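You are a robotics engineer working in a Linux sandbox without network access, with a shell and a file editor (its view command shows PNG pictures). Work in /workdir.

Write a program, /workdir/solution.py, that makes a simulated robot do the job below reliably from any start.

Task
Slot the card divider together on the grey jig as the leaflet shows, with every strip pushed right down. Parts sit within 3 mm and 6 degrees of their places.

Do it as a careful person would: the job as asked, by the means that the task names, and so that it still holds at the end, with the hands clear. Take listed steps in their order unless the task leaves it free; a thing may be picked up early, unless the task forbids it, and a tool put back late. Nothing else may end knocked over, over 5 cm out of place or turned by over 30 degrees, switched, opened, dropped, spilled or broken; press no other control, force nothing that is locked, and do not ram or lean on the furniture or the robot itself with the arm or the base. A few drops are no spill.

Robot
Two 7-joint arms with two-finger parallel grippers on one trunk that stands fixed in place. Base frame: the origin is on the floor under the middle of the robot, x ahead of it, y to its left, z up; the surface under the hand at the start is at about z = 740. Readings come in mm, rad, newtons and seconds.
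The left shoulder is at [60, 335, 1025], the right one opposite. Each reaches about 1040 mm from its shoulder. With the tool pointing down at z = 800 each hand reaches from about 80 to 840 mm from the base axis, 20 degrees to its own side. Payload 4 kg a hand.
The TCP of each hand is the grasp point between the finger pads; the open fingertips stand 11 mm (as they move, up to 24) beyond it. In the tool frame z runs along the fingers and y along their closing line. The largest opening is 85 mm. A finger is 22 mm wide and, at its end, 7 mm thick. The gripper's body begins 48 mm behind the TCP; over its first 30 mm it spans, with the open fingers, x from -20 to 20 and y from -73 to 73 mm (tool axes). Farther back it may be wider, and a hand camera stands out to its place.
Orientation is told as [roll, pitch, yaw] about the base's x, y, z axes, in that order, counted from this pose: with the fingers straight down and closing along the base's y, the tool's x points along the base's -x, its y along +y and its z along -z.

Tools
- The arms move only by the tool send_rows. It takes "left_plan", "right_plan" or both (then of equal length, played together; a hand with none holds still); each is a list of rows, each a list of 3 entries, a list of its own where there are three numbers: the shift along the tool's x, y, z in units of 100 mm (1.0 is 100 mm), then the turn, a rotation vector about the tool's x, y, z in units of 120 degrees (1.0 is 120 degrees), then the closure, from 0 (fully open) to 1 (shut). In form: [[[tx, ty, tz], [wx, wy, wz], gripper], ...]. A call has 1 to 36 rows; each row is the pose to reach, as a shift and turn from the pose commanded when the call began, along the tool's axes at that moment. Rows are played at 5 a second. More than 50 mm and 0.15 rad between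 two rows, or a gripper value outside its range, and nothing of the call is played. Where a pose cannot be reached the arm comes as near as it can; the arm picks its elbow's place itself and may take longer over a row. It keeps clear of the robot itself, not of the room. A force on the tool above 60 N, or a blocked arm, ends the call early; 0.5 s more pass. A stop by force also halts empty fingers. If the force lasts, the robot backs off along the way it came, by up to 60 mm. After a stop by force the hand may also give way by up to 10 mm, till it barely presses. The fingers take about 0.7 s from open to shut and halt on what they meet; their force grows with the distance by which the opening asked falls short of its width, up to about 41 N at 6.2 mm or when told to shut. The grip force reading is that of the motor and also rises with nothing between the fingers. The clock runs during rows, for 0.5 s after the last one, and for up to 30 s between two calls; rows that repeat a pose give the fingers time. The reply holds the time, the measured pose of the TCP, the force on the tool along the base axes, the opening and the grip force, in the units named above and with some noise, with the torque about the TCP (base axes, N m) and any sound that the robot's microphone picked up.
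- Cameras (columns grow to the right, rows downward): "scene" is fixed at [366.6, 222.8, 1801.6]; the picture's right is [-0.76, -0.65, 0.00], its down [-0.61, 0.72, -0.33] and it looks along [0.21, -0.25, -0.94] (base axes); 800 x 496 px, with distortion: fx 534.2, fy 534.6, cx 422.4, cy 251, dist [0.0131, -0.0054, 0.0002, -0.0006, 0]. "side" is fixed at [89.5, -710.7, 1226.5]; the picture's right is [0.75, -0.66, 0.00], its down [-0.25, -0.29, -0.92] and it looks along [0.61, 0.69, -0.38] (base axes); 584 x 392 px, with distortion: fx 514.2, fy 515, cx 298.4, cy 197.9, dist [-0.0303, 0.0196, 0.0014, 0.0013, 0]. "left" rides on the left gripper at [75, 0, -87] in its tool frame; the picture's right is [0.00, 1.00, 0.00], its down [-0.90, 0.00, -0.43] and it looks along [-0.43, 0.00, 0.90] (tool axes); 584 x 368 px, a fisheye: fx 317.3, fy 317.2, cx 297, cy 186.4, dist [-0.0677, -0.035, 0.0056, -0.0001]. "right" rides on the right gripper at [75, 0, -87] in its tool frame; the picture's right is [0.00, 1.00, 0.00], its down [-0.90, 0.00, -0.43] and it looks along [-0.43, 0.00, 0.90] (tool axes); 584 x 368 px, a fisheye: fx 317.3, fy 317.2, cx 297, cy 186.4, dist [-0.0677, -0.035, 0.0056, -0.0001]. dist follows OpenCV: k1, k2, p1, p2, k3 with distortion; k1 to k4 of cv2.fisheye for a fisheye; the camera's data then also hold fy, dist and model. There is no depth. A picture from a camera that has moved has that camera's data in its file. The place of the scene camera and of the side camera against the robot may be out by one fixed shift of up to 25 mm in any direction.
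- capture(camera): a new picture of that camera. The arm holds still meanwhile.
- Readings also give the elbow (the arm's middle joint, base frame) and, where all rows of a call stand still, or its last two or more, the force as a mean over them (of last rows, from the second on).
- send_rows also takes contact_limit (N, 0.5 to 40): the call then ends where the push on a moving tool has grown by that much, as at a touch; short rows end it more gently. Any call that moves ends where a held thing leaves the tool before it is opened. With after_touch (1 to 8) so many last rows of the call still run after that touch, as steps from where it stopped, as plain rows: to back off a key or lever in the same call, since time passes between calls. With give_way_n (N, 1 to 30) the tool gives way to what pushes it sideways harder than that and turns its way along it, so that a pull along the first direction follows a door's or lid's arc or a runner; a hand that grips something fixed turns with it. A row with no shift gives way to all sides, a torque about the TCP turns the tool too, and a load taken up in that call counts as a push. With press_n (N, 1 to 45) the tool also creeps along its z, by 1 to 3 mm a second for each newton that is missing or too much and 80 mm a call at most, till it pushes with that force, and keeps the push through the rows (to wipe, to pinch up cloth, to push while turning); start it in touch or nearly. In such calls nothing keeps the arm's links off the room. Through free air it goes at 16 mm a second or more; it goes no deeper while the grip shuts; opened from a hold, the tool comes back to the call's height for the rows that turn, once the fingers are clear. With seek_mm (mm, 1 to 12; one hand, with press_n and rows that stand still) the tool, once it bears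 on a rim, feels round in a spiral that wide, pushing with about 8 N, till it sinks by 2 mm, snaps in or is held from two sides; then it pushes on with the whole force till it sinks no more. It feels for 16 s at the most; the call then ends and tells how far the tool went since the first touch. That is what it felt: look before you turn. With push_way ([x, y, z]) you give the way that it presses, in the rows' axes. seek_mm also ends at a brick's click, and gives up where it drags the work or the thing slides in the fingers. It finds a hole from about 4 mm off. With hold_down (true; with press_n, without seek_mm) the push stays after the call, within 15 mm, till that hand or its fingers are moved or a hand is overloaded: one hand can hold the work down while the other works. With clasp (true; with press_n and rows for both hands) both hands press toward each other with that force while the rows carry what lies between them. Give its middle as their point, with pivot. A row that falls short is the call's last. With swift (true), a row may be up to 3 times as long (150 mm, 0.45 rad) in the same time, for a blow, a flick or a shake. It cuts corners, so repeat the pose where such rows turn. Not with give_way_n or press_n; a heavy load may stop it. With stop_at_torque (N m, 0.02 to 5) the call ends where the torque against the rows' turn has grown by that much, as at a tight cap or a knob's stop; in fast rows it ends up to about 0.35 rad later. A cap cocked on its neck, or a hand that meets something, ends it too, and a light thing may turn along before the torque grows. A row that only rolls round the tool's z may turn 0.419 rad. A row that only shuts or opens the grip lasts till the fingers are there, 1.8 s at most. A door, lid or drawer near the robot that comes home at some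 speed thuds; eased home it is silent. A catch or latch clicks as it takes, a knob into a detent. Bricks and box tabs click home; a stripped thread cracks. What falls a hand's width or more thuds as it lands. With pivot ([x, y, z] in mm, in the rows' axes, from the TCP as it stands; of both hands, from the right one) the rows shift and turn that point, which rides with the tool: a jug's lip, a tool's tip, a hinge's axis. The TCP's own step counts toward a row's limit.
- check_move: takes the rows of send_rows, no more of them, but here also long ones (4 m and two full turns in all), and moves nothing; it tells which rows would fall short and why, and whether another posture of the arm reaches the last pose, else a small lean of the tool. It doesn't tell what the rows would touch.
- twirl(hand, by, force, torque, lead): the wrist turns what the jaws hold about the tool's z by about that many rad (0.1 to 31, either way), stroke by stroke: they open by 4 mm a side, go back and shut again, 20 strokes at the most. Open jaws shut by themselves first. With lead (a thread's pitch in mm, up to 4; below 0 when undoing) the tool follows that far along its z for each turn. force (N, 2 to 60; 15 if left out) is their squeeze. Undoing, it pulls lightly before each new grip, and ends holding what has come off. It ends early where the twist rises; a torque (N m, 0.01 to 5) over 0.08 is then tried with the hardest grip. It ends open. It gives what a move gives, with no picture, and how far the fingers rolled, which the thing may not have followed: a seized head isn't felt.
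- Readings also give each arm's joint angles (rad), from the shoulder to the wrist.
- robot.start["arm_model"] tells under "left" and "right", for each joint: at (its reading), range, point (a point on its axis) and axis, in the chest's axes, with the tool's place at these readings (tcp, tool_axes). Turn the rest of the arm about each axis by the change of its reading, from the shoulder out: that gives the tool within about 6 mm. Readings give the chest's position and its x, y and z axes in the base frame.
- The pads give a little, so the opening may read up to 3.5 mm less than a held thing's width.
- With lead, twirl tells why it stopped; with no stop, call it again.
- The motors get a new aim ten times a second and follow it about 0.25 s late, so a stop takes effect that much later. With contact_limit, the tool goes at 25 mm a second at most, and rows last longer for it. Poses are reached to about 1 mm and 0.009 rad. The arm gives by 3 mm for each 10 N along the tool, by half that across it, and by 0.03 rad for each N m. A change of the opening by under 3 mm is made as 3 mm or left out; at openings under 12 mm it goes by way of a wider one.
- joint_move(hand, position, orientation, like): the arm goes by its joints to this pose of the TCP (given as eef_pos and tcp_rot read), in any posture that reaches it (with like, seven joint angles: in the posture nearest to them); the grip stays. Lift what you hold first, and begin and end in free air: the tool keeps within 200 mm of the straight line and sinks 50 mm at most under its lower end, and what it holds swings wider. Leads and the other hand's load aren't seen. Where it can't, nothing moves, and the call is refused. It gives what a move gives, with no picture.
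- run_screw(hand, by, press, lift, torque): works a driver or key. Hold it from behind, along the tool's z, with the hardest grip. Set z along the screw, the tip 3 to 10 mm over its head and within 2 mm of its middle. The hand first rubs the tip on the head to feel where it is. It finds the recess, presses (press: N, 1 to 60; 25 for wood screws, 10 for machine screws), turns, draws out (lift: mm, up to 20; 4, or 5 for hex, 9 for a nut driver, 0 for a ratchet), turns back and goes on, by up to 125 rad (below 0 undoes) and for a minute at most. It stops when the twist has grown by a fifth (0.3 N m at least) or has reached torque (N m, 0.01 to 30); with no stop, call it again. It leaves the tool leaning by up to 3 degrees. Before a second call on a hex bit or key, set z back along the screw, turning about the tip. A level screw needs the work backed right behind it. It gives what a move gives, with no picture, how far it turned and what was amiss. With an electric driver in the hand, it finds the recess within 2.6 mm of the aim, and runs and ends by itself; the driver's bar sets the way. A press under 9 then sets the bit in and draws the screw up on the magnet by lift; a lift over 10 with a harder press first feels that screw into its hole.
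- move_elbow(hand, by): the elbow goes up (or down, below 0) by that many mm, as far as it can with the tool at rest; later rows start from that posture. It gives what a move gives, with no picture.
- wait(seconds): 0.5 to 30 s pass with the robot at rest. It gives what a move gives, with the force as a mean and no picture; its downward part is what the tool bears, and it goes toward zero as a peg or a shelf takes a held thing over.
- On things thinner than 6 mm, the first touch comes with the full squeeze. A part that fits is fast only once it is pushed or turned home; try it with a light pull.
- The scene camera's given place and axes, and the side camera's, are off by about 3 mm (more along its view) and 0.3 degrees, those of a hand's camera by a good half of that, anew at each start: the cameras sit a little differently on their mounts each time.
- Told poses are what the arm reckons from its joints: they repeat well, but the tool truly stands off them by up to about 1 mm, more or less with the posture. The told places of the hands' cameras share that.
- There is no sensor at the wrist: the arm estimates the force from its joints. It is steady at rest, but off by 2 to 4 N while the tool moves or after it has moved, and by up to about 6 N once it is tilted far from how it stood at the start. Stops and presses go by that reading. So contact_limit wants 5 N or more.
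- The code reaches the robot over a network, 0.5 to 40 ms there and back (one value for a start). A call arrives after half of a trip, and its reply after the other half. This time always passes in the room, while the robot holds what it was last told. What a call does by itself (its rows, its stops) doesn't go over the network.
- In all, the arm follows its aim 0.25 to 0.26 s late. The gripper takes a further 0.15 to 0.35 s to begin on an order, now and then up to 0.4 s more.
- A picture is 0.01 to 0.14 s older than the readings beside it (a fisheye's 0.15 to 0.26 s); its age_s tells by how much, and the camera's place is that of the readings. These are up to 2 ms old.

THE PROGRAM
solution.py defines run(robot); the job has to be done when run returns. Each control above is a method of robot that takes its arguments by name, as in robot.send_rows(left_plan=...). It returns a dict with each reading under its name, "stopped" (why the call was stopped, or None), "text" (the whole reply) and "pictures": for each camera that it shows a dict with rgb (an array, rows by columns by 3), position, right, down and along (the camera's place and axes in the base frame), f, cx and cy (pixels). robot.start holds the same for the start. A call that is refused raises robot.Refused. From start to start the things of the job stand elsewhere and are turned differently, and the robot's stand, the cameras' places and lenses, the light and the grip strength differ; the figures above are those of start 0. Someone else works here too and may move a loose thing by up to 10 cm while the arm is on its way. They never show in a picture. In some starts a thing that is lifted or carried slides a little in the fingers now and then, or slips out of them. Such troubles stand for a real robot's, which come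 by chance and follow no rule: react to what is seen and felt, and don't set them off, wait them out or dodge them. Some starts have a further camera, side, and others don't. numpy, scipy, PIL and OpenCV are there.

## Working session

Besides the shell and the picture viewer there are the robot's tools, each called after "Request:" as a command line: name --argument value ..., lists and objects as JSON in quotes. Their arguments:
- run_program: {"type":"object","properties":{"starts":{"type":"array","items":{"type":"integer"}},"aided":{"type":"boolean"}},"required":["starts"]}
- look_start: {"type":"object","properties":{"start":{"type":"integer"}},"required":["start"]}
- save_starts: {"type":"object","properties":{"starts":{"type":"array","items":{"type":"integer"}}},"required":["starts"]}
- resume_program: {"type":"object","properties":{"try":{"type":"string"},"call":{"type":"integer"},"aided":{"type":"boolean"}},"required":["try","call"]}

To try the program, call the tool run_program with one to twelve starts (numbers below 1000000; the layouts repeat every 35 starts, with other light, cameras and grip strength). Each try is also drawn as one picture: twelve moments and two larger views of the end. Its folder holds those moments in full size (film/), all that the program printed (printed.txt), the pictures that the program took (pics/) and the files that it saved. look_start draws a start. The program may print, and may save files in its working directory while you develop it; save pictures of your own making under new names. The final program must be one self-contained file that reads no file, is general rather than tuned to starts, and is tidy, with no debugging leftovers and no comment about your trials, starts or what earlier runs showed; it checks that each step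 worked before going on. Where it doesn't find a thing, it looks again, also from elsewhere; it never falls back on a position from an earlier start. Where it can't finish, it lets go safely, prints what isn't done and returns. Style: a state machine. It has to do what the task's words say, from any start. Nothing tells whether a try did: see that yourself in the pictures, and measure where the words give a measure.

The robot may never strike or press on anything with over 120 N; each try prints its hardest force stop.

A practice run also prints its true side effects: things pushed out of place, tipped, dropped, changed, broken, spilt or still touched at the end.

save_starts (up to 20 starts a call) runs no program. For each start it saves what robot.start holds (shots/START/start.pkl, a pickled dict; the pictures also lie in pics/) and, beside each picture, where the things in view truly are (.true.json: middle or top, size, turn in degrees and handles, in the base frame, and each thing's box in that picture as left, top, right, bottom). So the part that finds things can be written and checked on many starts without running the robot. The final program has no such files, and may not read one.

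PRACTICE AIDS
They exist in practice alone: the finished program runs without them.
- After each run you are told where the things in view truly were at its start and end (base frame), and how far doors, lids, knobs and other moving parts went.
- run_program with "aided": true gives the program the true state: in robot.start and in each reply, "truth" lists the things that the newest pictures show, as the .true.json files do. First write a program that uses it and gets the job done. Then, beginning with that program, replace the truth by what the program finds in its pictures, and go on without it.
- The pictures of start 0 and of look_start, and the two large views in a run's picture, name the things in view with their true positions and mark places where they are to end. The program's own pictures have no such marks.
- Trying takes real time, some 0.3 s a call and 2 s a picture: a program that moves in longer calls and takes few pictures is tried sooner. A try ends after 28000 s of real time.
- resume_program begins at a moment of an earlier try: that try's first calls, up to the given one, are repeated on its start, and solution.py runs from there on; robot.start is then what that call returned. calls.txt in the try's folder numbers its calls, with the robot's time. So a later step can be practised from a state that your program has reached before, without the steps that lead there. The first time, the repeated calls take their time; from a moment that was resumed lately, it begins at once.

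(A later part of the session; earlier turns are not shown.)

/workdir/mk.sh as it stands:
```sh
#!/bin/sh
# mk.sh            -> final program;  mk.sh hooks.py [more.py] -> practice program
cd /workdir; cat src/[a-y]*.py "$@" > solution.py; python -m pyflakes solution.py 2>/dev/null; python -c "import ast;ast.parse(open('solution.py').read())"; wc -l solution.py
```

```bash
cd /workdir; cat src/d_stray.py src/d_take.py; cat hooks.py cfg.py
```

```text
# ---------------------------------------------------------------- finding a strip that has fallen

def find_edges(rgb):
    """A picture's edges, up to 1 strong and with twice their direction as the phase; and how rough it is around each pixel."""
    colour = cv2.GaussianBlur(np.log(rgb + 12), (0, 0), 0.8)
    slopes = ((1j * (np.gradient(colour, axis=0) + 1j * np.gradient(colour, axis=1))) ** 2).mean(-1)
    edges = slopes / (np.abs(slopes) + 0.035 ** 2)
    return edges, cv2.GaussianBlur(np.abs(edges) ** 2, (0, 0), 1.5)


class Evidence:
    """What a view shows beyond the known things, projected onto the table, which is taken as the complex plane.

    area: above 0 where a stray face explains the picture better than the known things do.
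    edges: the edges that the known things do not explain.
    cover: the height of the known thing that each line of sight meets.
    """

    SIZE = 720

    def __init__(self, view, blocks, middle):
        self.corner = middle[:2] - self.SIZE / 2
        self.camera = (view.position - [*self.corner, TABLE_Z]).astype(np.float32)
        floor = lattice(*[np.arange(self.SIZE)] * 2, [0]) + [*self.corner, TABLE_Z]
        pixels = view.project(floor).reshape(self.SIZE, self.SIZE, 2).astype(np.float32)

        def flat(image):
            return cv2.remap(image.astype(np.float32), pixels, None, cv2.INTER_LINEAR)

        distance, material, face = view.render(blocks)
        steps = sum(ndimage.morphological_gradient(image, 2) > 0 for image in (material, face))
        expected = flat((steps > 0) | (ndimage.laplace(distance) > 8))
        free, tan = cv2.erode(flat(view.free), np.ones((5, 5))), flat(view.tan)
        edges, rough = find_edges(flat(view.rgb))
        strange = cv2.erode(flat(~np.isin(material, (WOOD, CARD))), np.ones((5, 5)))
        missing = cv2.GaussianBlur(expected, (0, 0), 1.0) * np.clip(1 - 3 * np.maximum(rough, flat(find_edges(view.rgb)[1])), 0, 1)
        self.area = free * (tan * np.maximum(strange, 1.5 * missing) - 1.5 * (1 - cv2.dilate(tan, np.ones((3, 3)))) - 0.6 * rough * (1 - strange))
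        self.edges = free * edges * cv2.dilate(tan, np.ones((5, 5))) * (1 - 0.85 * cv2.dilate(expected, np.ones((5, 5))))
        self.cover = cv2.erode(flat(view.position[2] + distance * view.rays[..., 2] - TABLE_Z), np.ones((3, 3))).ravel()

    def blur(self, width):
        """Sets how wide, in mm, the evidence is spread out for scoring."""
        area = cv2.GaussianBlur(self.area, (0, 0), width)
        edges = ndimage.gaussian_filter(self.edges.astype(np.complex64), width) * np.sqrt(width)
        self.spread = area.astype(np.float32).ravel(), edges.astype(np.complex64).ravel()

    def look_up(self, points):
        """For points given from the map's corner: their cells, whether they are in sight, and the rays to them."""
        rays = points - self.camera
        rays /= np.maximum(-rays[..., 2:], 100)
        row, column = (np.clip(self.camera[k] + 0.5 + rays[..., k] * self.camera[2], 0, self.SIZE - 1).astype(np.int32) for k in (0, 1))
        cells = row * self.SIZE + column
        return cells, points[..., 2] > self.cover[cells] - 3, rays

    def score(self, faces, normals, outlines, directions):
        cells, seen, rays = self.look_up(faces)
        area = (self.spread[0][cells] * seen).mean(-1) * np.abs((rays[:, len(rays[0]) // 2] * normals).sum(-1))
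        cells, seen, rays = self.look_up(outlines)
        along = directions[..., :2] + rays[..., :2] * directions[..., 2:]
        along = along[..., 0] + 1j * along[..., 1]
        return area + 1.5 * ((self.spread[1][cells] * (along ** 2).conj()).real / (np.abs(along) + 0.1) * seen).mean(-1)


def strip_samples(kind):
    """Points on a strip's face, and points on its outline with the outline's direction there."""
    slotted, middles, half = 1 if kind.slots_up else -1, teeth(kind).mean(1), kind.length / 2
    faces = lattice([0], np.add.outer(middles, (-8, 8)).ravel(), (-26, -9, 9, 26))
    lengthwise = lattice([0], np.add.outer(middles, (-8, 8)).ravel(), (-HEIGHT / 2, HEIGHT / 2))
    across = np.r_[lattice([0], (-half, half), (-27, -9, 9, 27)), lattice([0], kind.slots, (8 * slotted, 23 * slotted))]
    return faces, np.r_[lengthwise, across], np.repeat([Y, Z], (len(lengthwise), len(across)), axis=0)


def find_stray(kind, views, blocks, middle):
    """The pose of a strip that the views show about the middle, besides the known blocks, and its score.

    Many random poses climb side by side while the evidence is sharpened, and the worse ones drop out.
    """
    evidence = [Evidence(view, blocks, middle) for view in views]
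    samples = [part.astype(np.float32) for part in strip_samples(kind)]
    corner, random = np.array([*evidence[0].corner, TABLE_Z]), np.random.default_rng(0)

    def scores(origins, axes):
        faces, outlines, directions = (part @ axes.transpose(0, 2, 1).astype(np.float32) for part in samples)
        shift = (origins - corner)[:, None].astype(np.float32)
        faces, outlines = faces + shift, outlines + shift
        sunk = np.maximum(-outlines[..., 2], 0).mean(-1)
        return np.mean([each.score(faces, axes[..., 0], outlines, directions) for each in evidence], axis=0) - 0.02 * sunk - 0.05 * (axes[:, 2, 2] < -0.6)

    count = 60000
    origins = np.c_[middle[:2] + random.uniform(-140, 140, (count, 2)), np.zeros(count)]
    angles = np.c_[random.uniform(-np.pi, np.pi, count), random.normal(0, 0.15, count),
                   np.pi / 2 * random.integers(-1, 2, count) + random.normal(0, 0.35, count)]
    axes = Rotation.from_euler("ZXY", angles).as_matrix()
    origins[:, 2] = TABLE_Z + np.abs(axes[:, 2]) @ [1.5, kind.length / 2, HEIGHT / 2] + np.minimum(random.exponential(25, count), 92)
    for width, keep, brood, rounds in [(9, 500, 10, 5), (6, 250, 14, 6), (4, 100, 24, 8), (2.5, 30, 40, 10), (1.5, 8, 80, 10)]:
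        for each in evidence:
            each.blur(width)
        if len(origins) < count:
            origins = np.tile(origins, (2, 1))
            axes = np.r_[axes, axes @ turn(Y, np.pi)]
        best = np.concatenate([scores(origins[k:k + 4000], axes[k:k + 4000]) for k in range(0, len(origins), 4000)])
        kept = np.argsort(-best)[:keep]
        origins, axes, best = origins[kept], axes[kept], best[kept]
        for _ in range(rounds):
            size = width * random.uniform(0.1, 1.6, (keep * brood, 1))
            moved = np.repeat(origins, brood, 0) + size * random.normal(size=(keep * brood, 3))
            turned = np.repeat(axes, brood, 0) @ Rotation.from_rotvec(size * random.normal(size=(keep * brood, 3)) / [90, 35, 90]).as_matrix()
            tried = scores(moved, turned)
            top = tried.reshape(keep, brood).argmax(1) + brood * np.arange(keep)
            better = tried[top] > best
            origins[better], axes[better], best[better] = moved[top[better]], turned[top[better]], tried[top[better]]
    return Frame(origins[best.argmax()], axes[best.argmax()]), best.max()


def find_strip(kind, views, blocks, middle, places):
    """Like find_stray; but a strip that stands upright in one of the given places is known by its whole outline."""
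    for place in places:
        if np.linalg.norm((place.origin - middle)[:2]) < 130:
            strip, agreement = sorted((slide_to_fit(view, kind, place, blocks) for view in views), key=lambda fit: fit[1])[len(views) // 2]
            if agreement > 0.5:
                return strip, agreement
    return find_stray(kind, views, blocks, middle)


# ---------------------------------------------------------------- getting hold of a strip that has fallen

BITE, APPROACH = 19.0, 35.0


@dataclass
class Pinch:
    """A way to take a strip by its faces: the tool's pose and opening, and how the strip then sits in the fingers."""
    tool: Frame
    opening: float
    strip: Frame


@dataclass
class Stroke:
    """A way to move a strip with the shut fingers, which either press on its face or push its edge."""
    tool: Frame
    shift: np.ndarray
    pressing: bool


def pinch_on(strip, along, slant, skew, yaw):
    """A pinch on the top edge. The tool is slanted in the strip's plane, and skewed out of it."""
    edge = strip.child([0, along, HEIGHT / 2], turn(X, slant))
    opening = 17 + BITE * abs(np.tan(skew))
    middle = edge.child(-BITE / 2 / np.cos(skew) * Z, turn(Y, skew) @ tool_axes(yaw))
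    shut = edge.child((tip_depth(0) - BITE) * Z, tool_axes(yaw))
    return Pinch(middle.child((BITE / 2 - tip_depth(opening)) * Z), opening, shut.inverse() @ strip)


def plan_pinch(kind, strip, room, random, variety):
    """The best pinch for which the arm has the reach and the hand has room, or None; with more variety, a less usual one."""
    end = kind.length / 2 - FINGER_HALF - 2
    alongs = np.unique(np.clip(PITCH / 4 * np.arange(-12, 13), -end, end))
    options = lattice(alongs, np.linspace(-0.78, 0.78, 7), np.arange(-0.87, 0.9, 0.174), (-np.pi / 2, np.pi / 2))
    costs = np.abs(options) @ [0.02, 3, 7, 0] + random.uniform(0, variety, len(options))
    best, best_merit = None, -np.inf
    for option, cost in sorted(zip(options, costs), key=lambda pair: pair[1]):
        if 9 - cost < best_merit:
            break
        pinch = pinch_on(strip, *option)
        tilt, heading = tilt_and_heading(pinch.tool.axes)
        approach = [pinch.tool.child(-back * Z) for back in (0, 15, APPROACH)]
        camera_above = pinch.strip.to_local(CAMERA_IN_TOOL)[2] > HEIGHT
        if (camera_above and np.linalg.norm(tilt) < 1.25 and abs(heading - np.pi) < 2.1
                and all(reachable(kind.side, pose) for pose in approach)):
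            balls = hand_balls(pinch.opening)
            approach += [approach[-1].shifted(rise * Z) for rise in (20, 40, 70)]
            gap = (room(np.array([pose.to_base(balls[:, :3]) for pose in approach])) - balls[:, 3]).min()
            merit = min(gap, 9) - cost - 2 * np.linalg.norm(tilt)
            between = lattice(np.linspace(-13, 13, 5), np.linspace(-0.5, 0.5, 21) * pinch.opening, tip_depth(0) - np.arange(-2, 31, 8))
            if gap > 2 and merit > best_merit and room(pinch.tool.to_base(between)).min() > 0:
                best, best_merit = pinch, merit
    return best


def spots_to_press(kind, strip):
    """Points on a strip's face, each with a cost for being off the middle."""
    spots = lattice([0], np.linspace(-0.4, 0.4, 7) * kind.length, (-24, 0, 24))
    return list(zip(strip.to_base(spots), np.abs(spots) @ [0, 0.4, 0.7]))


def spots_to_push(kind, strip, heading, blocks):
    """Points behind a strip's edge, low enough to push it along a heading, each with a cost for being off the middle."""
    face = strip.to_base(lattice([0], np.linspace(-0.5, 0.5, 41) * kind.length, np.linspace(-0.5, 0.5, 9) * HEIGHT))
    for lane in np.arange(-90, 91, 15):
        within = face[np.abs((face - strip.origin) @ np.cross(Z, heading) - lane) < 10]
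        if len(within):
            spot = within[(within @ heading).argmin()] - 20 * heading
            floor = heights_under(spot, blocks, 9.0)
            if floor < spot[2] + 2:
                yield np.array([*spot[:2], max(spot[2] - 8, floor)]), 0.5 * abs(lane)


def plan_drag(kind, strip, goal, blocks, corner, random, pressing):
    """The best stroke for moving a strip toward the goal, or None."""
    wanted = (goal - strip.origin) * [1, 1, 0]
    distance, outline, balls = np.linalg.norm(wanted), strip.to_base(strip_outline(kind)), hand_balls(0)[::3]
    best, best_merit = None, -np.inf
    for shift in turn(Z, np.array([0, 0.35, -0.35, 0.7, -0.7, 1.05, -1.05, 1.5, -1.5])) @ wanted:
        path = np.linspace(0, 1, 2 + int(distance / 8))[:, None] * shift
        snags = (heights_under(outline + path[:, None], blocks, 3.0) > outline[:, 2] + 3).sum(-1)
        barred = (snags > snags[0] + 1) | (path[:, 0] < min(wanted[0], 0) - 25)
        gains = distance - np.linalg.norm(wanted - path, axis=-1) + 0.3 * np.minimum(np.linalg.norm(path, axis=-1), 60)
        spots = spots_to_press(kind, strip) if pressing else spots_to_push(kind, strip, unit(shift), blocks)
        for (spot, cost), yaw in product(spots, (0, np.pi / 2)):
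            tool = Frame(spot + tip_depth(0) * Z, tool_axes(np.pi + wrap(strip.yaw + yaw, np.pi)))
            points = tool.to_base(balls[:, :3])
            hindered = (heights_under(points + path[:, None], blocks, 9.0) > points[:, 2] - balls[:, 3] + 2).any(-1)
            if corner and pressing:
                hindered |= corner.to_local(spot + path)[:, 0] > -22
            spans = np.linalg.norm(wrist_offset(kind.side, tool) + path, axis=-1)
            merits = np.where(np.logical_or.accumulate(barred | hindered | (spans < REACH[0]) | (spans > REACH[1])), -np.inf, gains)
            merit = merits.max() * random.uniform(0.9, 1) - cost
            if merits.argmax() > 0 and merit > best_merit:
                best, best_merit = Stroke(tool, path[merits.argmax()], pressing), merit
    return best


# ---- practice hooks (never part of the final program)
import pickle,time as _t,traceback
np.set_printoptions(precision=2,suppress=True,linewidth=220)
_log=open('log.txt','w');_shots=[];_G={'state':'','truth':None,'t':0}
def P(*a): print(*a,file=_log,flush=True)
def fr(f): return None if f is None else '(%.1f %.1f %.1f | %.2f)'%(*f.origin,np.degrees(f.yaw))
def _wrap(owner,name,after):
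    g=owner if isinstance(owner,dict) else None
    f=g[name] if g else getattr(owner,name)
    def w(*a,**k):
        r=f(*a,**k);after(r,*a,**k);return r
    if g: g[name]=w
    else: setattr(owner,name,w)
def _read(r,h,reply):
    h.reply=reply;_G['t']=reply.get('time_s',0)
    if reply.get('truth') is not None: _G['truth']=reply['truth']
_wrap(Hand,'read',_read)
def _arr(r,h,reply,goal):
    if not r and not(_G['state'] in('press','insert','set_down','slide_out') and 'changed by' in (reply['stopped'] or '')): P('    stop',h.side[0],(reply['stopped'] or [l for l in reply['text'].split('\n') if 'reach' in l][0]).split('):')[-1][:45],'at',h.tool.origin,'goal',goal.origin,'F',np.array(reply[h.side+'_contact_force']),'w',h.width)
_wrap(Hand,'arrive',_arr)
def _look(v,h):
    j=_G['job'];pic=dict(h.reply['pictures'][h.side])
    _shots.append(dict(tag=_G['state'],pic=pic,truth=h.reply.get('truth'),at=h.tool.origin,axes=h.tool.axes,side=h.side,width=h.width,shift=h.camera_shift,n=11-len(j.to_do),
      fix=[(None if f.frame is None else (f.frame.origin,f.frame.axes),[(k.name,p.origin,p.axes) for k,p in f.strips]) for f in j.fixtures],drop=_G.get('drop')))
    v.index=len(_shots)-1
def _lk(h):
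    h.reply=r=h.robot.capture(camera=h.side);_G['truth']=r.get('truth');
    if h.gains is None: h.gains=white_balance(r['pictures'][h.side]['rgb'])
    v=View(r['pictures'][h.side],h);_look(v,h);return v
Hand.look=_lk
def _tr(name,near):
    ts=[t for t in _G['truth'] or [] if name in t['name']]
    if not ts: return ''
    t=min(ts,key=lambda t:np.linalg.norm(np.array(t['centre'])-near));return 'true %s yaw %.1f tilt %s z %s'%(t['centre'],t['yaw']+90,t['tilt'],t['foot_top_z'])
_wrap(globals(),'locate',lambda r,v,*a,**k:P('    locate #%d'%v.index,fr(r[0]),'%.2f'%r[1],_tr('jig' if k.get('red_tops') else 'stand' if 'red_tops' in k else 'divider strip',r[0].origin)))
_wrap(globals(),'find_strip',lambda r,k,v,*a:P('    strip #%d-%d %.2f'%(v[1].index,v[0].index,r[1]),desc(r[0]),_trs(r[0].origin,len(v)),'mid',a[1].round(0)))
_wrap(globals(),'slide_to_fit',lambda r,v,k,s,o:P('    sl %.2f'%r[1],end='') if 0 else _log.write(' %.2f'%r[1]) if _G['state']=='search' else P('    slide %.1f %.2f'%(s.to_local(r[0].origin)[1],r[1]),fr(r[0]),_tr('divider strip',r[0].origin)))
_wrap(Hold,'update',lambda r,h,v,t:P('    hold #%d m %.2f sink %.1f tilt %.1f'%(v.index,r,h.strip.origin[2]-h.first.origin[2],np.degrees(h.tilt)),fr(t@h.strip),_tr('divider strip',(t@h.strip).origin)))
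def desc(S):
    a=S.axes;return '%s yaw %.1f pitch %.1f up %.1f'%(S.origin.round(1),np.degrees(S.yaw),np.degrees(np.arcsin(a[2,1])),np.degrees(np.arccos(np.clip(a[2,2],-1,1))))
def _trs(near,n):
    ts=[t for x in _shots[-n:] for t in x['truth'] or [] if 'divider strip' in t['name']]
    if not ts: return ''
    t=min(ts,key=lambda t:np.linalg.norm(np.array(t['centre'])-near));return '| true %s yaw %.0f tilt %s z %s'%(t['centre'],t['yaw']+90,t['tilt'],t['foot_top_z'])
_wrap(globals(),'plan_pinch',lambda r,k,s,*a:P('    pinch',r and (s.to_local(r.tool.origin).round(0),'op %.0f'%r.opening,'tilt',np.degrees(tilt_and_heading(r.tool.axes)[0]).round(0),'head %.0f'%np.degrees(tilt_and_heading(r.tool.axes)[1]))))
_wrap(globals(),'plan_drag',lambda r,k,s,*a:P('    drag',s.to_local(r.tool.origin-24*Z).round(0),r.shift.round(0),'press' if a[-1] else 'push') if r else P('    no stroke',a[-1]))
_wrap(globals(),'find_corner',lambda r,v,g:P('    corner #%d'%v.index,fr(r),'guess',fr(g)))
_wrap(Hand,'grip',lambda r,h,o:P('    shut w',h.width) if o==0 and _G['state']=='take' else 0)
_wrap(Hand,'unwind',lambda r,h,g:_log.write(' [unw %s%s]'%(h.side[0],'!'*int(h.awkward))))
def _vac(r,p):
    if _G['state'] in('draw_jig_near','put_back') or r:
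        tint,valid=cv2.GaussianBlur(p.view.tint,(0,0),2),p.valid>0;i,a=tint[valid&ndimage.binary_erosion(p.covered,iterations=3)],tint[valid&~p.covered]
        P('    vac #%d %.2f'%(p.view.index,(i<np.percentile(a,20)+0.17).sum()/(0.04*i.size+300)))
_wrap(Pattern,'vacant',_vac)
_wrap(Job,'lower',lambda r,j,s,rim:P('    lowered dz %.1f'%((j.hand.tool@j.in_hand).origin[2]-s.origin[2])))
def _state(name):
    f=getattr(Job,name)
    def w(j):
        _G['state']=name;_G['job']=j;P('%s n=%d t=%.0f cpu=%.0f'%(name.upper(),11-len(j.to_do),_G['t'],_t.process_time()));_snap(j,name);return f(j)
    setattr(Job,name,w)
CFG=dict(drops=None,resume=None,salt=0)
_snaps=[]
def _snap(j,name):
    d={k:v for k,v in j.__dict__.items() if k not in('robot','hands')}
    _snaps.append(dict(state=name,t=_G['t'],job=_pk(d),hands={s:_pk({k:v for k,v in h.__dict__.items() if k not in('robot','reply')}) for s,h in j.hands.items()}))
def _pk(o):
    if isinstance(o,Kind): return ('K',o.name)
    if isinstance(o,Frame): return ('F',o.origin.copy(),o.axes.copy())
    if isinstance(o,Fixture): return ('X',_pk({k:v for k,v in o.__dict__.items() if k!='body'}))
    if isinstance(o,Hold): return ('H',_pk(o.__dict__))
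    if isinstance(o,Counter): return ('C',)
    if isinstance(o,dict): return ('D',[(_pk(k),_pk(v)) for k,v in o.items()])
    if isinstance(o,(list,tuple)): return ('L' if isinstance(o,list) else 'T',[_pk(v) for v in o])
    return ('V',__import__('copy').deepcopy(o) if not isinstance(o,View) else None)
def _up(o):
    k=o[0]
    if k=='K': return LONG if o[1]=='long' else SHORT
    if k=='F': return Frame(o[1],o[2])
    if k=='X': return _up(o[1])
    if k=='H': h=Hold.__new__(Hold);h.__dict__.update(_up(o[1]));return h
    if k=='C': return Counter()
    if k=='D': return {_up(a):_up(b) for a,b in o[1]}
    if k in 'LT': return (list if k=='L' else tuple)(_up(v) for v in o[1])
    return o[1]
_mv=Hand.move
class Stop(Exception): pass
def _move(h,*goals,**k):
    j=_G.get('job');n=11-len(j.to_do) if j else -1;plan=_G['plan']
    if _G['state']=='insert' and CFG.get('skip') and not plan.get(n):
        nx=[m for m in sorted(plan) if m>n and plan[m]]
        if not nx: raise Stop
        _G['state']='x';j.set_down();del j.to_do[:nx[0]-n];raise Skip
    if _G['state']=='carry' and h.holding and plan.get(n) and plan[n][0]=='flat':
        plan[n].pop(0);g=_G['rng'];y=j.yard.origin+[g.uniform(0,50),g.uniform(-150,50)*OUTWARD[h.side],0]
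        goal=Frame(y+70*Z,tool_axes(np.pi+g.uniform(-1.5,1.5))@turn(X,g.choice([-.5,.5])));_mv(h,h.aim.at_height(930),goal.at_height(930),goal);h.opening=30;_mv(h,goal,rest=4);h.opening=0;h.width=30;P('  FORCED FLAT');return False
    if _G['state']=='carry' and h.holding and plan.get(n) and len(goals)>1:
        share=plan[n].pop(0);poses=[p for a,b in zip((h.aim,*goals),goals) for p in way(a,b,k.get('step',45.0))]
        m=int(share*(len(poses)+1));poses=(poses+poses[-1:]*4)[:m+3];rows=h.plan(poses);key=h.side+'_plan'
        for r in rows[key][m:]: r[2]=1-13/85
        h.arrive(h.robot.send_rows(**rows),poses[-1]);h.width=13;_G['drop']=(n,share);P('  FORCED DROP',n,'%.2f'%share,h.tool.origin);return False
    return _mv(h,*goals,**k)
Hand.move=_move
_jr=Job.run
class Skip(Exception): pass
def _jrun(j):
    if not CFG['resume']:
        st=State.SURVEY
        while 1:
            try: return _jr(j,st)
            except Skip: st=State.NEXT_STRIP;j.visits.clear()
            except Stop: return
    sn=[s for s in pickle.load(open('/workdir/runs/%s/snaps.pkl'%CFG['resume'],'rb')) if abs(s['t']-j.robot.start['time_s'])<0.25][-1]
    d=_up(sn['job'])
    for f,v in zip(j.fixtures,d.pop('fixtures')): f.__dict__.update(v)
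    d.pop('jig');d.pop('stands');j.__dict__.update(d)
    for s,h in j.hands.items(): h.__dict__.update(_up(sn['hands'][s]))
    _jr(j,State[sn['state'].upper()])
Job.run=_jrun
_run=run
def run(robot):
    rng=np.random.default_rng(int(abs(sum(robot.start['left_joint angles'])+sum(robot.start['right_eef_pos']))*1000)+CFG['salt']);_G['rng']=rng;_G['plan']=CFG['drops'](rng) if CFG['drops'] else {};P('plan',_G['plan'])
    for s in State:
        if s is not State.DONE: _state(s.name.lower())
    try: _run(robot)
    except Exception: P(traceback.format_exc());print('CRASH')
    finally:
        j=_G['job'];P('END todo',len(j.to_do),'t',_G['t'],'shift',[h.camera_shift for h in j.hands.values()],[(fr(f.frame),fr(f.home)) for f in j.fixtures])
        pickle.dump(_shots,open('shots.pkl','wb'));pickle.dump(_snaps,open('snaps.pkl','wb'))
CFG['drops']=lambda g:{int(n):[g.uniform(0.0,1)] for n in list(g.choice(5,3,replace=False))+list(5+g.choice(6,3,replace=False))}
PATIENCE=15
```

```bash
cd /workdir; sed -n 1,280p src/e_job.py
```

```text
# ---------------------------------------------------------------- the job

CARRY_CLEARANCE = 28.0
SEATED = 2.5
FAINT_SIGHT, CLEAR_SIGHT = 0.26, 0.35
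PATIENCE = 30

# Paths for Job.lower. A long strip has little play between the walls: one end goes in first and is slid up to its wall.
BETWEEN_WALLS = [(0, 0, 0, -5, 37, -0.06), (4, 4, 0, -5, 31.5, -0.06), (4.5, 4.5, 0, -5, 28.5, -0.06), (3, 3, 0, -5, 25, -0.06),
                 (0, 0, 0, 4.5, 24, -0.06), (0, 4.5, 0, 3.3, 20, -0.025), (0, 5.5, 0, 2.8, 18, -0.015), (0, 5.5, 0, 2.3, 15.5, 0),
                 (0, 0, 0, 0, 12, 0)]
ONTO_LONG_STRIPS = [(0, 0, 0, 0, 74, 0), (1.5, 1.5, 1.5, 0, 69, 0), (2.5, 2.5, 2.5, 0, 64, 0), (0, 0, 0, 0, 59, 0)]
INTO_HOLDERS = [(0, 0, 0, 0, 31, 0), (3, 3, 0, 0, 26, 0), (3, 3, 0, 0, 23, 0), (3, 3, 0, 0, 20, 0), (0, 0, 0, 0, 16, 0)]


class Fixture:
    """The jig or a stand, with the strips that are in it. `home` is where it belongs."""

    def __init__(self, name, body, half, side):
        self.name, self.body, self.half, self.side = name, body, half, side
        self.frame = self.home = None
        self.strips = []

    def blocks(self, frame=None):
        frame = frame or self.frame
        return self.body(frame) + [block for kind, place in self.strips for block in strip_blocks(kind, frame @ place)]


class State(Enum):
    SURVEY = auto()
    CALIBRATE = auto()
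    DRAW_JIG_NEAR = auto()
    NEXT_STRIP = auto()
    PICK = auto()
    CARRY = auto()
    INSERT = auto()
    PRESS = auto()
    VERIFY = auto()
    SET_DOWN = auto()
    SEARCH = auto()
    TAKE = auto()
    SLIDE_OUT = auto()
    PUT_BACK = auto()
    GIVE_UP = auto()
    WITHDRAW = auto()
    DONE = auto()


class Job:
    """The state machine: each state is a method that returns the next state."""

    def __init__(self, robot):
        self.robot = robot
        self.hands = {side: Hand(robot, side) for side in SHOULDER}
        self.jig = Fixture("jig", jig_blocks, JIG_HALF, "left")
        self.stands = {kind: Fixture(f"stand of the {kind.name} strips", partial(stand_blocks, kind),
                                     kind.stand_half, kind.side) for kind in KINDS}
        for kind, stand in self.stands.items():
            stand.strips = [(kind, place_in_stand(row)) for row in kind.rows]
        self.fixtures = [*self.stands.values(), self.jig]
        self.to_do = [(kind, place_on_jig(kind, offset)) for kind in KINDS for offset in kind.places]
        self.workplace = self.strip = self.in_hand = self.hold = self.dragged_from = self.pressing = None
        self.corners, self.random = {}, np.random.default_rng(0)
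        self.visits = Counter()

    def run(self, state=State.SURVEY):
        while state is not State.DONE:
            self.visits[state] += 1
            try:
                if self.visits[state] > PATIENCE:
                    raise Trouble("it keeps failing")
                state = getattr(self, state.name.lower())()
            except (Trouble, self.robot.Refused) as trouble:
                print(f"The step {state.name} cannot be done: {trouble}.")
                state = next(way_out for way_out in (State.GIVE_UP, State.WITHDRAW, State.DONE) if not self.visits[way_out])

    # What the strip that is next in the leaflet's order needs.

    @property
    def kind(self):
        return self.to_do[0][0]

    @property
    def place(self):
        return self.jig.frame @ self.to_do[0][1]

    @property
    def hand(self):
        return self.hands[self.kind.side]

    @property
    def stand(self):
        return self.stands[self.kind]

    def use(self, side):
        """The hand of that side, once the other one is out of its way."""
        self.hands["right" if side == "left" else "left"].park()
        return self.hands[side]

    # Looking at the jig and the stands.

    def blocks(self, without=None):
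        return [block for fixture in self.fixtures if fixture is not without and fixture.frame for block in fixture.blocks()]

    def fit(self, fixture, view, guess, search=0.0):
        """The fixture's frame as the view shows it, or None."""
        is_jig = fixture is self.jig
        attempt = partial(locate, view, fixture.blocks, self.blocks(fixture), guess, red_tops=is_jig)
        frame, agreement = attempt(search)
        if agreement < 0.5 and not search:
            frame, agreement = max((frame, agreement), attempt(32.0), key=lambda fit: fit[1])
        return frame if agreement > (0.3 if is_jig else 0.42) else None

    def find(self, fixture, hand, guess):
        """Searches for a fixture from above the guess, and then from all around it."""
        for shift in [(0, 0), (-60, 120), (-60, -120), (-160, 0), (120, 0)]:
            around = guess.shifted([*shift, 0])
            frame = self.fit(fixture, hand.look_down(around.origin, np.pi, 400.0), around, 200.0)
            if frame:
                return frame.at_height(TABLE_Z)
        raise Trouble(f"the {fixture.name} is not to be seen")

    def observe(self, fixture, hand, yaw=np.pi, point=np.zeros(3), height=305.0):
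        """Brings the fixture's frame up to date, and returns the view. A stand belongs where someone has put it."""
        for _ in range(3):
            view = hand.look_down(fixture.frame.to_base(point), fixture.frame.yaw + yaw, height)
            frame = self.fit(fixture, view, fixture.frame)
            if frame:
                fixture.frame = frame.at_height(TABLE_Z)
                return view
            found = self.find(fixture, hand, fixture.frame)
            if fixture is not self.jig and not found.near(fixture.frame, 40.0) and not self.visits[State.TAKE]:
                fixture.home = Frame(fixture.home.origin + found.origin - fixture.frame.origin, found.axes)
            fixture.frame = found
        raise Trouble(f"the {fixture.name} does not look as it should")

    def observe_jig(self):
        """Looks at the jig with the hand turned as it is for slotting the strip in."""
        self.observe(self.jig, self.hand, self.kind.pick_yaw + self.to_do[0][1].yaw)

    # Getting ready.

    def survey(self):
        for side, hand in self.hands.items():
            hand.unwind(Frame(np.array([600.0, 300.0 * OUTWARD[side], 1020.0]), tool_axes(np.pi, CAMERA_LEAN)))
        for stand in self.stands.values():
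            stand.frame = self.find(stand, self.hands[stand.side], Frame.level(680, 320 * OUTWARD[stand.side], TABLE_Z, 0))
        return State.CALIBRATE

    def calibrate(self):
        """Each camera sees its stand from two opposite yaws: half of the difference is the camera's own error."""
        for kind, stand in self.stands.items():
            hand, frames = self.use(kind.side), []
            for yaw in (-kind.pick_yaw, kind.pick_yaw):
                frames.append(self.fit(stand, hand.look_down(stand.frame.to_base(-50 * X), stand.frame.yaw + yaw), stand.frame))
            if not all(frames):
                return State.SURVEY
            middle = Frame((frames[0].origin + frames[1].origin) / 2, frames[1].axes)
            stand.frame = stand.home = middle.at_height(TABLE_Z)
            error = frames[1].origin - middle.origin + (middle.origin[2] - TABLE_Z) * Z
            hand.camera_shift = hand.camera_shift - error @ hand.tool.axes
        between = np.mean([stand.frame.origin for stand in self.stands.values()], axis=0)
        self.jig.side = "left" if between[1] > 0 else "right"
        hand = self.use(self.jig.side)
        self.jig.frame = self.jig.home = self.find(self.jig, hand, Frame.level(*between, 0))
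        self.observe(self.jig, hand)
        front_row = self.stands[LONG].frame.to_base(LONG.rows[0] * X)[0] - self.stand_overreach(LONG)
        pulls = [overreach(kind.side, grip_on(kind, self.jig.frame @ place).at_height(FREE_HEIGHT + 20)) + 15
                 for kind, place in self.to_do]
        self.workplace = self.jig.frame.shifted(-max(*pulls, self.jig.frame.to_base(max(LONG.places) * X)[0] - front_row) * X)
        return State.DRAW_JIG_NEAR

    def stand_overreach(self, kind):
        last = self.stands[kind].frame @ place_in_stand(kind.rows[-1])
        return max(overreach(kind.side, grip_on(kind, last).at_height(FREE_HEIGHT)), 0)

    def slide_jig(self, goal):
        """One stroke of both hands that moves the jig toward the goal, either sideways or along x.

        The fingers bear on the walls' faces for the one and on the walls' ends for the other;
        to draw the empty jig from afar, they straddle its nearest forks.
        """
        jig, hands = self.jig, list(self.hands.values())
        ahead, aside, _ = goal.origin - jig.frame.origin
        sideways = abs(aside) > 9
        by_forks = ahead < 0 and not sideways and not jig.strips
        goal = goal.shifted(-ahead * X) if sideways else goal
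        opening, play = FORK_WIDTH + 9 if by_forks else 0, 4.5

        def poses(frame, gap, rise=0.0):
            if sideways:
                x, y, yaw = 0, WALL_OUT + FINGER_HALF + gap, np.pi / 2
            elif by_forks:
                x, y, yaw = LONG.rows[0] + gap - 8, FORK_END + 2, np.pi / 2
            else:
                x, y, yaw = -np.sign(ahead) * (WALL_HALF + FINGER_HALF + gap), (WALL_IN + WALL_OUT) / 2, np.pi
            return [frame.child([x, side * y, WALL_TOP - 15 + tip_depth(opening) + rise], tool_axes(-side * yaw))
                    for side in (OUTWARD[hand.side] for hand in hands)]

        for hand in hands:
            hand.park()
        for hand, pose in zip(hands, poses(jig.frame, play, 72)):
            hand.travel(pose, opening)
        view = hands[1].look()
        gone = Pattern(view, jig.blocks(), view.render(self.blocks(jig))[0]).vacant()
        if not gone and move_together(hands, poses(jig.frame, play), step=5.0, contact_limit=10.0):
            move_together(hands, poses(goal, -8 if sideways or by_forks else -6.5), step=8.0, contact_limit=40.0)
            short = np.mean([hand.tool.origin - pose.origin for hand, pose in zip(hands, poses(goal, 0))], axis=0)
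            jig.frame = goal.shifted(short).at_height(TABLE_Z)
            move_together(hands, poses(jig.frame, play), step=10.0)
        move_together(hands, [hand.aim.shifted(72 * Z) for hand in hands], step=25.0)

    def draw_jig_near(self):
        """Brings the jig within reach, and far enough forward for the long strips to pass the rows behind them."""
        self.slide_jig(self.workplace)
        return State.NEXT_STRIP

    # Slotting the strips in.

    def next_strip(self):
        """Looks at the jig, unless that has just been done, and then at the front strip of the stand."""
        if not self.to_do:
            return State.PUT_BACK
        kind, hand, stand = self.kind, self.use(self.kind.side), self.stand
        if self.visits[State.NEXT_STRIP] > 1 or len(stand.strips) == len(kind.places):
            self.observe_jig()
        if not self.jig.frame.near(self.workplace, 15.0, 0.1):
            return State.DRAW_JIG_NEAR
        view = self.observe(stand, hand, kind.pick_yaw, stand.strips[0][1].origin - 50 * X)
        row = stand.frame @ stand.strips.pop(0)[1]
        self.strip, agreement = slide_to_fit(view, kind, row, self.blocks())
        return State.PICK if agreement > 0.4 else State.SEARCH

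    def pick(self):
        """Takes the upright strip by its top edge; a stand with rows out of reach is drawn nearer by it."""
        kind, hand, stand = self.kind, self.hand, self.stand
        grip = grip_on(kind, self.strip)
        if hand.travel(grip.shifted(38 * Z), 22.0) and hand.feel(grip):
            hand.grip(0)
        if not hand.holding:
            return State.SEARCH
        self.in_hand = (grip.inverse() @ self.strip).shifted((grip.origin - hand.tool.origin) @ grip.axes * [1, 0, 1])
        self.hold = Hold(hand.look(), hand.tool, self.in_hand)
        pull = self.stand_overreach(kind)
        if pull > 5:
            hand.move(grip.shifted(-pull * X), step=10.0)
            stand.frame = stand.frame.shifted((hand.tool.origin[0] - grip.origin[0]) * X)
        return State.CARRY

    def carry_through(self, *poses):
        """Carries the held strip over the things, through the tool poses as seen from above; tells whether it is still held."""
        hand, blocks, goals = self.hand, self.blocks(), []
        outline = self.in_hand.to_base(strip_outline(self.kind))
        for leg in zip((hand.aim, *poses), poses):
            start, end = (pose.at_height(0) for pose in leg)
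            points = np.array([pose.to_base(outline) for pose in (start, *way(start, end, 10.0))])
            height = heights_under(points, blocks, 12.0).max() + CARRY_CLEARANCE - points[..., 2].min()
            goals += [hand.within_reach(pose.at_height(height)) for pose in leg]
        hand.move(*goals, rest=1)
        self.strip = hand.tool @ self.in_hand
        return hand.holding

    def check_hold(self):
        """Looks at how the strip sits in the fingers; tells whether that is clear."""
        clear = self.hold.update(self.hand.look(), self.hand.tool)
        self.in_hand = self.hold.strip if clear else self.hold.first
        self.strip = self.hand.tool @ self.in_hand
        return clear

    def carry(self):
        """Brings the strip to above its place, round the robot's side of the things."""
        goal = self.place @ self.in_hand.inverse()
        inner, outer = sorted((self.hand.aim, goal), key=lambda pose: pose.origin[0])
        if not self.carry_through(Frame(np.array([inner.origin[0], *outer.origin[1:]]), outer.axes), goal):
            return self.dropped()
        return State.INSERT if self.check_hold() else State.SET_DOWN

    def lower(self, place, path):
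```

```bash
cd /workdir; sed -n 281,545p src/e_job.py
```

```text
        """Lowers the held strip into a place till it bears. It sways on the way, so as to slip off a rim into the gap.

        path: for each turn of swaying, how far the one end sways across, how far the other, and how far the strip
        sways along; then its shift along, its height above the place and its tilt.
        """
        hand, poses = self.hand, []
        for turns in np.arange(0, len(path) - 0.9, 1 / 9):
            one, other, along, shift, rise, tilt = (np.interp(turns, range(len(path)), column) for column in np.transpose(path))
            sine, cosine = np.sin(2 * np.pi * turns), np.cos(2 * np.pi * turns)
            axes = turn(Z, sine * (other - one) / self.kind.length) @ turn(X, tilt)
            poses.append(place.child([sine * (one + other) / 2, shift + cosine * along, rise], axes) @ self.in_hand.inverse())
        hand.move(poses[0], step=15.0, rest=1)
        hand.settle(poses[0])
        correction = hand.aim @ poses[0].inverse()
        if hand.holding and hand.move(*(correction @ pose for pose in poses[1:]), contact_limit=20.0):
            hand.feel((correction @ place @ self.in_hand.inverse()).shifted(-8 * Z), 10.0)

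    def insert(self):
        """Lowers the strip into its place. If it does not go down, it is tried again, and then with a new grip."""
        offset = self.random.uniform(-1.5, 1.5) * X * (self.visits[State.INSERT] > 1)
        self.lower(self.place.child(offset), BETWEEN_WALLS if self.kind is LONG else ONTO_LONG_STRIPS)
        if not self.hand.holding:
            self.strip = self.place
            return self.dropped()
        if self.check_hold() and abs(self.strip.origin[2] - self.place.origin[2]) < SEATED:
            return State.PRESS
        print(f"A {self.kind.name} strip does not sit right yet.")
        return State.CARRY if self.visits[State.INSERT] % 2 and abs(self.hold.tilt) < 0.07 else State.SET_DOWN

    def press(self):
        """Lets go and pushes the strip right down with the fingertips, which also tells its height."""
        hand, self.strip = self.hand, self.place
        top = grip_on(self.kind, self.place).shifted((tip_depth(0) + 1) * Z)
        if hand.holding:
            hand.grip(14.0)
            hand.move(hand.aim.shifted(max(top.origin[2] + 12 - hand.aim.origin[2], 36) * Z), step=20.0)
            hand.grip(0)
            hand.move(top.at_height(hand.aim.origin[2]))
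        else:
            hand.travel(top.shifted(12 * Z), 0)
        touched = not hand.feel(top.shifted(-8 * Z))
        if not touched or abs(hand.tool.origin[2] - top.origin[2]) > SEATED + 1:
            return State.SEARCH
        return State.VERIFY

    def verify(self):
        """The strip counts once a picture shows that the jig still stands where it was taken to be."""
        assumed = self.jig.frame
        self.jig.strips.append(self.to_do[0])
        self.observe_jig()
        if not self.jig.frame.near(assumed, 5.0, 0.04):
            self.jig.strips.pop()
            return State.SEARCH
        del self.to_do[0]
        self.visits.clear()
        return State.NEXT_STRIP

    # Getting a strip back that has slipped.

    def dropped(self):
        print(f"A {self.kind.name} strip has slipped out of the fingers.")
        return State.SEARCH

    @property
    def yard(self):
        """The free part of the table in front of the stand."""
        return self.stand.frame.shifted([-self.stand.half[0] - 150, 30 * OUTWARD[self.kind.side], 0])

    @property
    def free_rows(self):
        return [self.stand.frame @ place_in_stand(row) for row in self.kind.rows[:len(self.kind.rows) - len(self.stand.strips)]]

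    def book_in_stand(self, row):
        self.stand.strips.insert(0, (self.kind, self.stand.frame.inverse() @ row))

    def set_down(self):
        """Stands the held strip in the front row of its stand, to take it anew. If it misses, the stand is looked at again."""
        hand, row = self.hand, self.free_rows[0]
        place = min((row.child(np.zeros(3), turn(Z, yaw)) for yaw in (0, np.pi)),
                    key=lambda pose: abs(tilt_and_heading(pose.axes @ self.in_hand.axes.T)[1] - tilt_and_heading(hand.aim.axes)[1]))
        if not self.carry_through(place @ self.in_hand.inverse()):
            return self.dropped()
        self.lower(place, INTO_HOLDERS)
        self.strip = hand.tool @ self.in_hand
        if hand.holding and self.strip.origin[2] > row.origin[2] + 15 and self.visits[State.SET_DOWN] % 3:
            hand.move(hand.within_reach(hand.aim.shifted(200 * Z)))
            self.observe(self.stand, hand, height=400.0)
            return State.SET_DOWN if hand.holding else State.SEARCH
        hand.grip(14.0)
        hand.move(hand.aim.shifted(45 * Z), step=10.0)
        self.book_in_stand(row)
        return State.NEXT_STRIP

    def look_for_strip(self, around):
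        """The strip's pose and its score, as seen about a frame. What shows far from there is looked at again from nearer."""
        places = self.free_rows + [self.jig.frame @ place for kind, place in self.to_do if kind is self.kind]
        for _ in range(2):
            strip, score = find_strip(self.kind, self.hand.look_around(around.origin), self.blocks(), around.origin, places)
            if score < FAINT_SIGHT or np.linalg.norm((strip.origin - around.origin)[:2]) < 140:
                break
            around = strip
        return strip, score

    def search(self):
        """Finds the strip, from where it was last known, and chooses how to get hold of it."""
        kind, hand = self.kind, self.hand
        hand.grip(max(hand.opening, 22.0))
        self.observe(self.stand, hand)
        self.observe(self.jig, hand)
        finds = []
        for around in (self.strip, self.yard, self.stand.frame, self.jig.frame, self.jig.frame.shifted(-170 * X), self.jig.home):
            finds.append(self.look_for_strip(around))
            if finds[-1][1] > CLEAR_SIGHT:
                break
        self.strip, score = max(finds, key=lambda find: find[1])
        if score < FAINT_SIGHT:
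            raise Trouble(f"a {kind.name} strip has fallen and is not to be seen")
        if same_place(self.strip, self.place, 4.0):
            return State.PRESS
        for row in self.free_rows:
            if same_place(self.strip, row, 18.0):
                self.book_in_stand(row)
                return State.NEXT_STRIP
        return State.SLIDE_OUT if lies_flat(kind, self.strip, self.blocks()) else State.TAKE

    def take(self):
        """Takes the strip by its faces, as it lies. If there is no room for that, it is dragged toward the open table."""
        kind, hand = self.kind, self.hand
        room = partial(clearance, blocks=self.blocks(), corner=self.corners.get(kind))
        pinch = plan_pinch(kind, self.strip, room, self.random, self.visits[State.TAKE] ** 2)
        if not pinch:
            self.drag(self.yard.origin + self.random.normal(0, 20, 3))
            return State.SEARCH
        before = pinch.tool.child(-APPROACH * Z)
        if hand.travel(before, pinch.opening):
            hand.feel(pinch.tool)
        if not hand.tool.near(pinch.tool, 8.0):
            hand.move(hand.aim.child(-APPROACH * Z))
            return State.SEARCH
        hand.grip(0)
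        hand.move(hand.aim.shifted(50 * Z), step=8.0, rest=2)
        if hand.width > 1.5 * THICKNESS and not hand.holding:
            hand.feel(pinch.tool)  # More than one strip has come along.
        self.in_hand = pinch.strip
        return State.SET_DOWN if hand.holding else State.SEARCH

    def drag(self, goal):
        """Moves the strip toward the goal: by pressing on it if it lies flat, else by pushing its edge.

        If the last stroke has left it where it was, the other way is tried.
        """
        hand, blocks = self.hand, self.blocks()
        stuck = self.dragged_from and self.dragged_from.near(self.strip, 8.0)
        first = not self.pressing if stuck else lies_flat(self.kind, self.strip, blocks)
        self.dragged_from = self.strip
        plan = partial(plan_drag, self.kind, self.strip, goal, blocks, self.corners.get(self.kind), self.random)
        stroke = plan(first) or plan(not first)
        if not stroke:
            return
        tool, shift, self.pressing = stroke.tool, stroke.shift, stroke.pressing
        above = self.strip.to_base(strip_outline(self.kind))[:, 2].max() + tip_depth(0) + 20
        if hand.travel(tool.at_height(above), 0):
            touched = not hand.feel(tool.shifted(-(10 if self.pressing else 3) * Z))
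            if not self.pressing:
                start = tool.at_height(max(tool.origin[2], hand.tool.origin[2]) + 0.3)
                hand.move(start, start.shifted(shift), step=6.0, contact_limit=15.0)
            elif touched:
                hand.move(hand.aim, hand.aim.shifted(shift), step=6.0, press_n=10.0)
            self.strip = self.strip.shifted((hand.tool.origin - tool.origin) * [0.7, 0.7, 0])
        hand.move(hand.aim.at_height(above), step=15.0)

    def look_for_corner(self):
        """Searches for the table's cut corner on this hand's side, in front of its stand."""
        outward = OUTWARD[self.kind.side]
        for ahead, aside in [(-390, 240), (-300, 240), (-390, 340), (-390, 140)]:
            guess = Frame.level(*(self.stand.home.origin + [ahead, aside * outward, 0]), outward * 0.75 * np.pi)
            corner = find_corner(self.hand.look_down(guess.origin, np.pi, 420.0), guess)
            if corner:
                return corner
        raise Trouble("the table's corner is not to be seen")

    def slide_out(self):
        """Works a strip that lies flat along the table's side, top edge outward, till its end stands out over the corner."""
        kind, hand = self.kind, self.hand
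        corner = self.corners[kind] = self.corners.get(kind) or self.look_for_corner()
        view = hand.look_down(self.strip.origin, np.pi)
        guesses = [laid_flat(self.strip.child(np.zeros(3), turn(Y, flip))) for flip in (0, np.pi)]
        strip, agreement = max((locate(view, partial(strip_blocks, kind), self.blocks(), guess, 48.0) for guess in guesses),
                               key=lambda fit: fit[1])
        if agreement < 0.4:
            return State.SEARCH
        self.strip = laid_flat(strip)
        if not lies_flat(kind, self.strip, self.blocks()):
            return State.SEARCH
        facing = corner.axes @ unit(np.array([1, -OUTWARD[kind.side], 0]))
        goal = corner.to_base([-36, -30 * OUTWARD[kind.side], 0])
        angle = np.arctan2(np.cross(strip.axes[:, 2], facing)[2], strip.axes[:, 2] @ facing)
        if abs(angle) > 0.2:
            if heights_under(strip.origin, self.blocks(), kind.length / 2 + 5) == TABLE_Z and corner.to_local(strip.origin)[0] < -80:
                self.turn_flat(np.clip(angle, -1.2, 1.2))
            else:
                self.drag(self.yard.origin)
        elif np.linalg.norm((goal - strip.origin)[:2]) > 12:
            self.drag(goal)
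        else:
            return State.TAKE
        return State.SLIDE_OUT

    def turn_flat(self, angle):
        """Turns a strip on the table between the fingertips, which stay wider apart than it is."""
        hand, opening = self.hand, FULL_OPENING
        play = np.sign(angle) * 0.44
        first = np.pi + wrap(self.strip.yaw + np.pi / 2 + (angle + play) / 2, np.pi) - (angle + play) / 2
        around = Frame(self.strip.at_height(TABLE_Z + tip_depth(opening)).origin, tool_axes(first))
        if hand.travel(around.shifted(15 * Z), opening) and not hand.feel(around.shifted(-8 * Z)):
            down = around.at_height(hand.tool.origin[2] - 0.5)
            hand.move(*(Frame(down.origin, tool_axes(first + share)) for share in (0, angle + play, angle)))
            self.strip = Frame(self.strip.origin, turn(Z, angle) @ self.strip.axes)
        hand.grip(FULL_OPENING)

    # Tidying up.

    def put_back(self):
        """Moves the stands and the jig back, till the pictures show each of them at its home."""
        for fixture in self.fixtures:
            self.observe(fixture, self.use(fixture.side))
            ahead, aside, _ = fixture.home.origin - fixture.frame.origin
            if fixture is self.jig and not fixture.frame.near(fixture.home, 10.0, 0.1):
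                self.slide_jig(fixture.home)
                return State.PUT_BACK
            if ahead > 12 or abs(aside) > 25:
                self.push_home(fixture, np.sign(aside) * Y if abs(aside) > 25 else X)
                return State.PUT_BACK
        return State.WITHDRAW

    def push_home(self, stand, heading):
        """Pushes a stand by an edge, along x or y, with the open fingertips."""
        hand = self.hands[stand.side]
        edge = -heading * (np.abs(heading[:2]) @ stand.half + FINGER_HALF)
        contact = Frame(edge + (2.5 + tip_depth(FULL_OPENING)) * Z, tool_axes(np.pi + heading[1] * np.pi / 2))
        before = stand.frame @ contact.shifted(-12 * heading)
        if hand.travel(before.shifted(35 * Z), FULL_OPENING) and hand.feel(before):
            goal = stand.home.shifted((stand.frame.origin - stand.home.origin) * X * abs(heading[1]))
            hand.feel(goal @ contact, 15.0)
            stand.frame = goal.shifted(hand.tool.origin - goal.to_base(contact.origin)).at_height(TABLE_Z)
            hand.move(hand.aim.shifted(-15 * heading))

    def give_up(self):
        """Lays down what is still held, and then tidies up as far as that goes."""
        print(f"Not done: {len(self.to_do)} strips are not in their places.")
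        if self.to_do and self.hand.holding and self.in_hand:
            self.visits[State.SET_DOWN] = 0
            self.set_down()
        for hand in self.hands.values():
            hand.grip(max(hand.opening, 22.0))
        return State.PUT_BACK if self.workplace else State.WITHDRAW

    def withdraw(self):
        for hand in self.hands.values():
            hand.park()
        return State.DONE


def run(robot):
    Job(robot).run()
```

```bash
cd /workdir; cp -r src old/src_ctx9a; ./mk.sh hooks.py cfg.py; ls runs | tail -5; df -h . | tail -1
```

```text
1587 solution.py
047_start433
047_start434
047_start435
047_start436
048_start429
/dev/vda        252G  4.6G   77G   6% /
```

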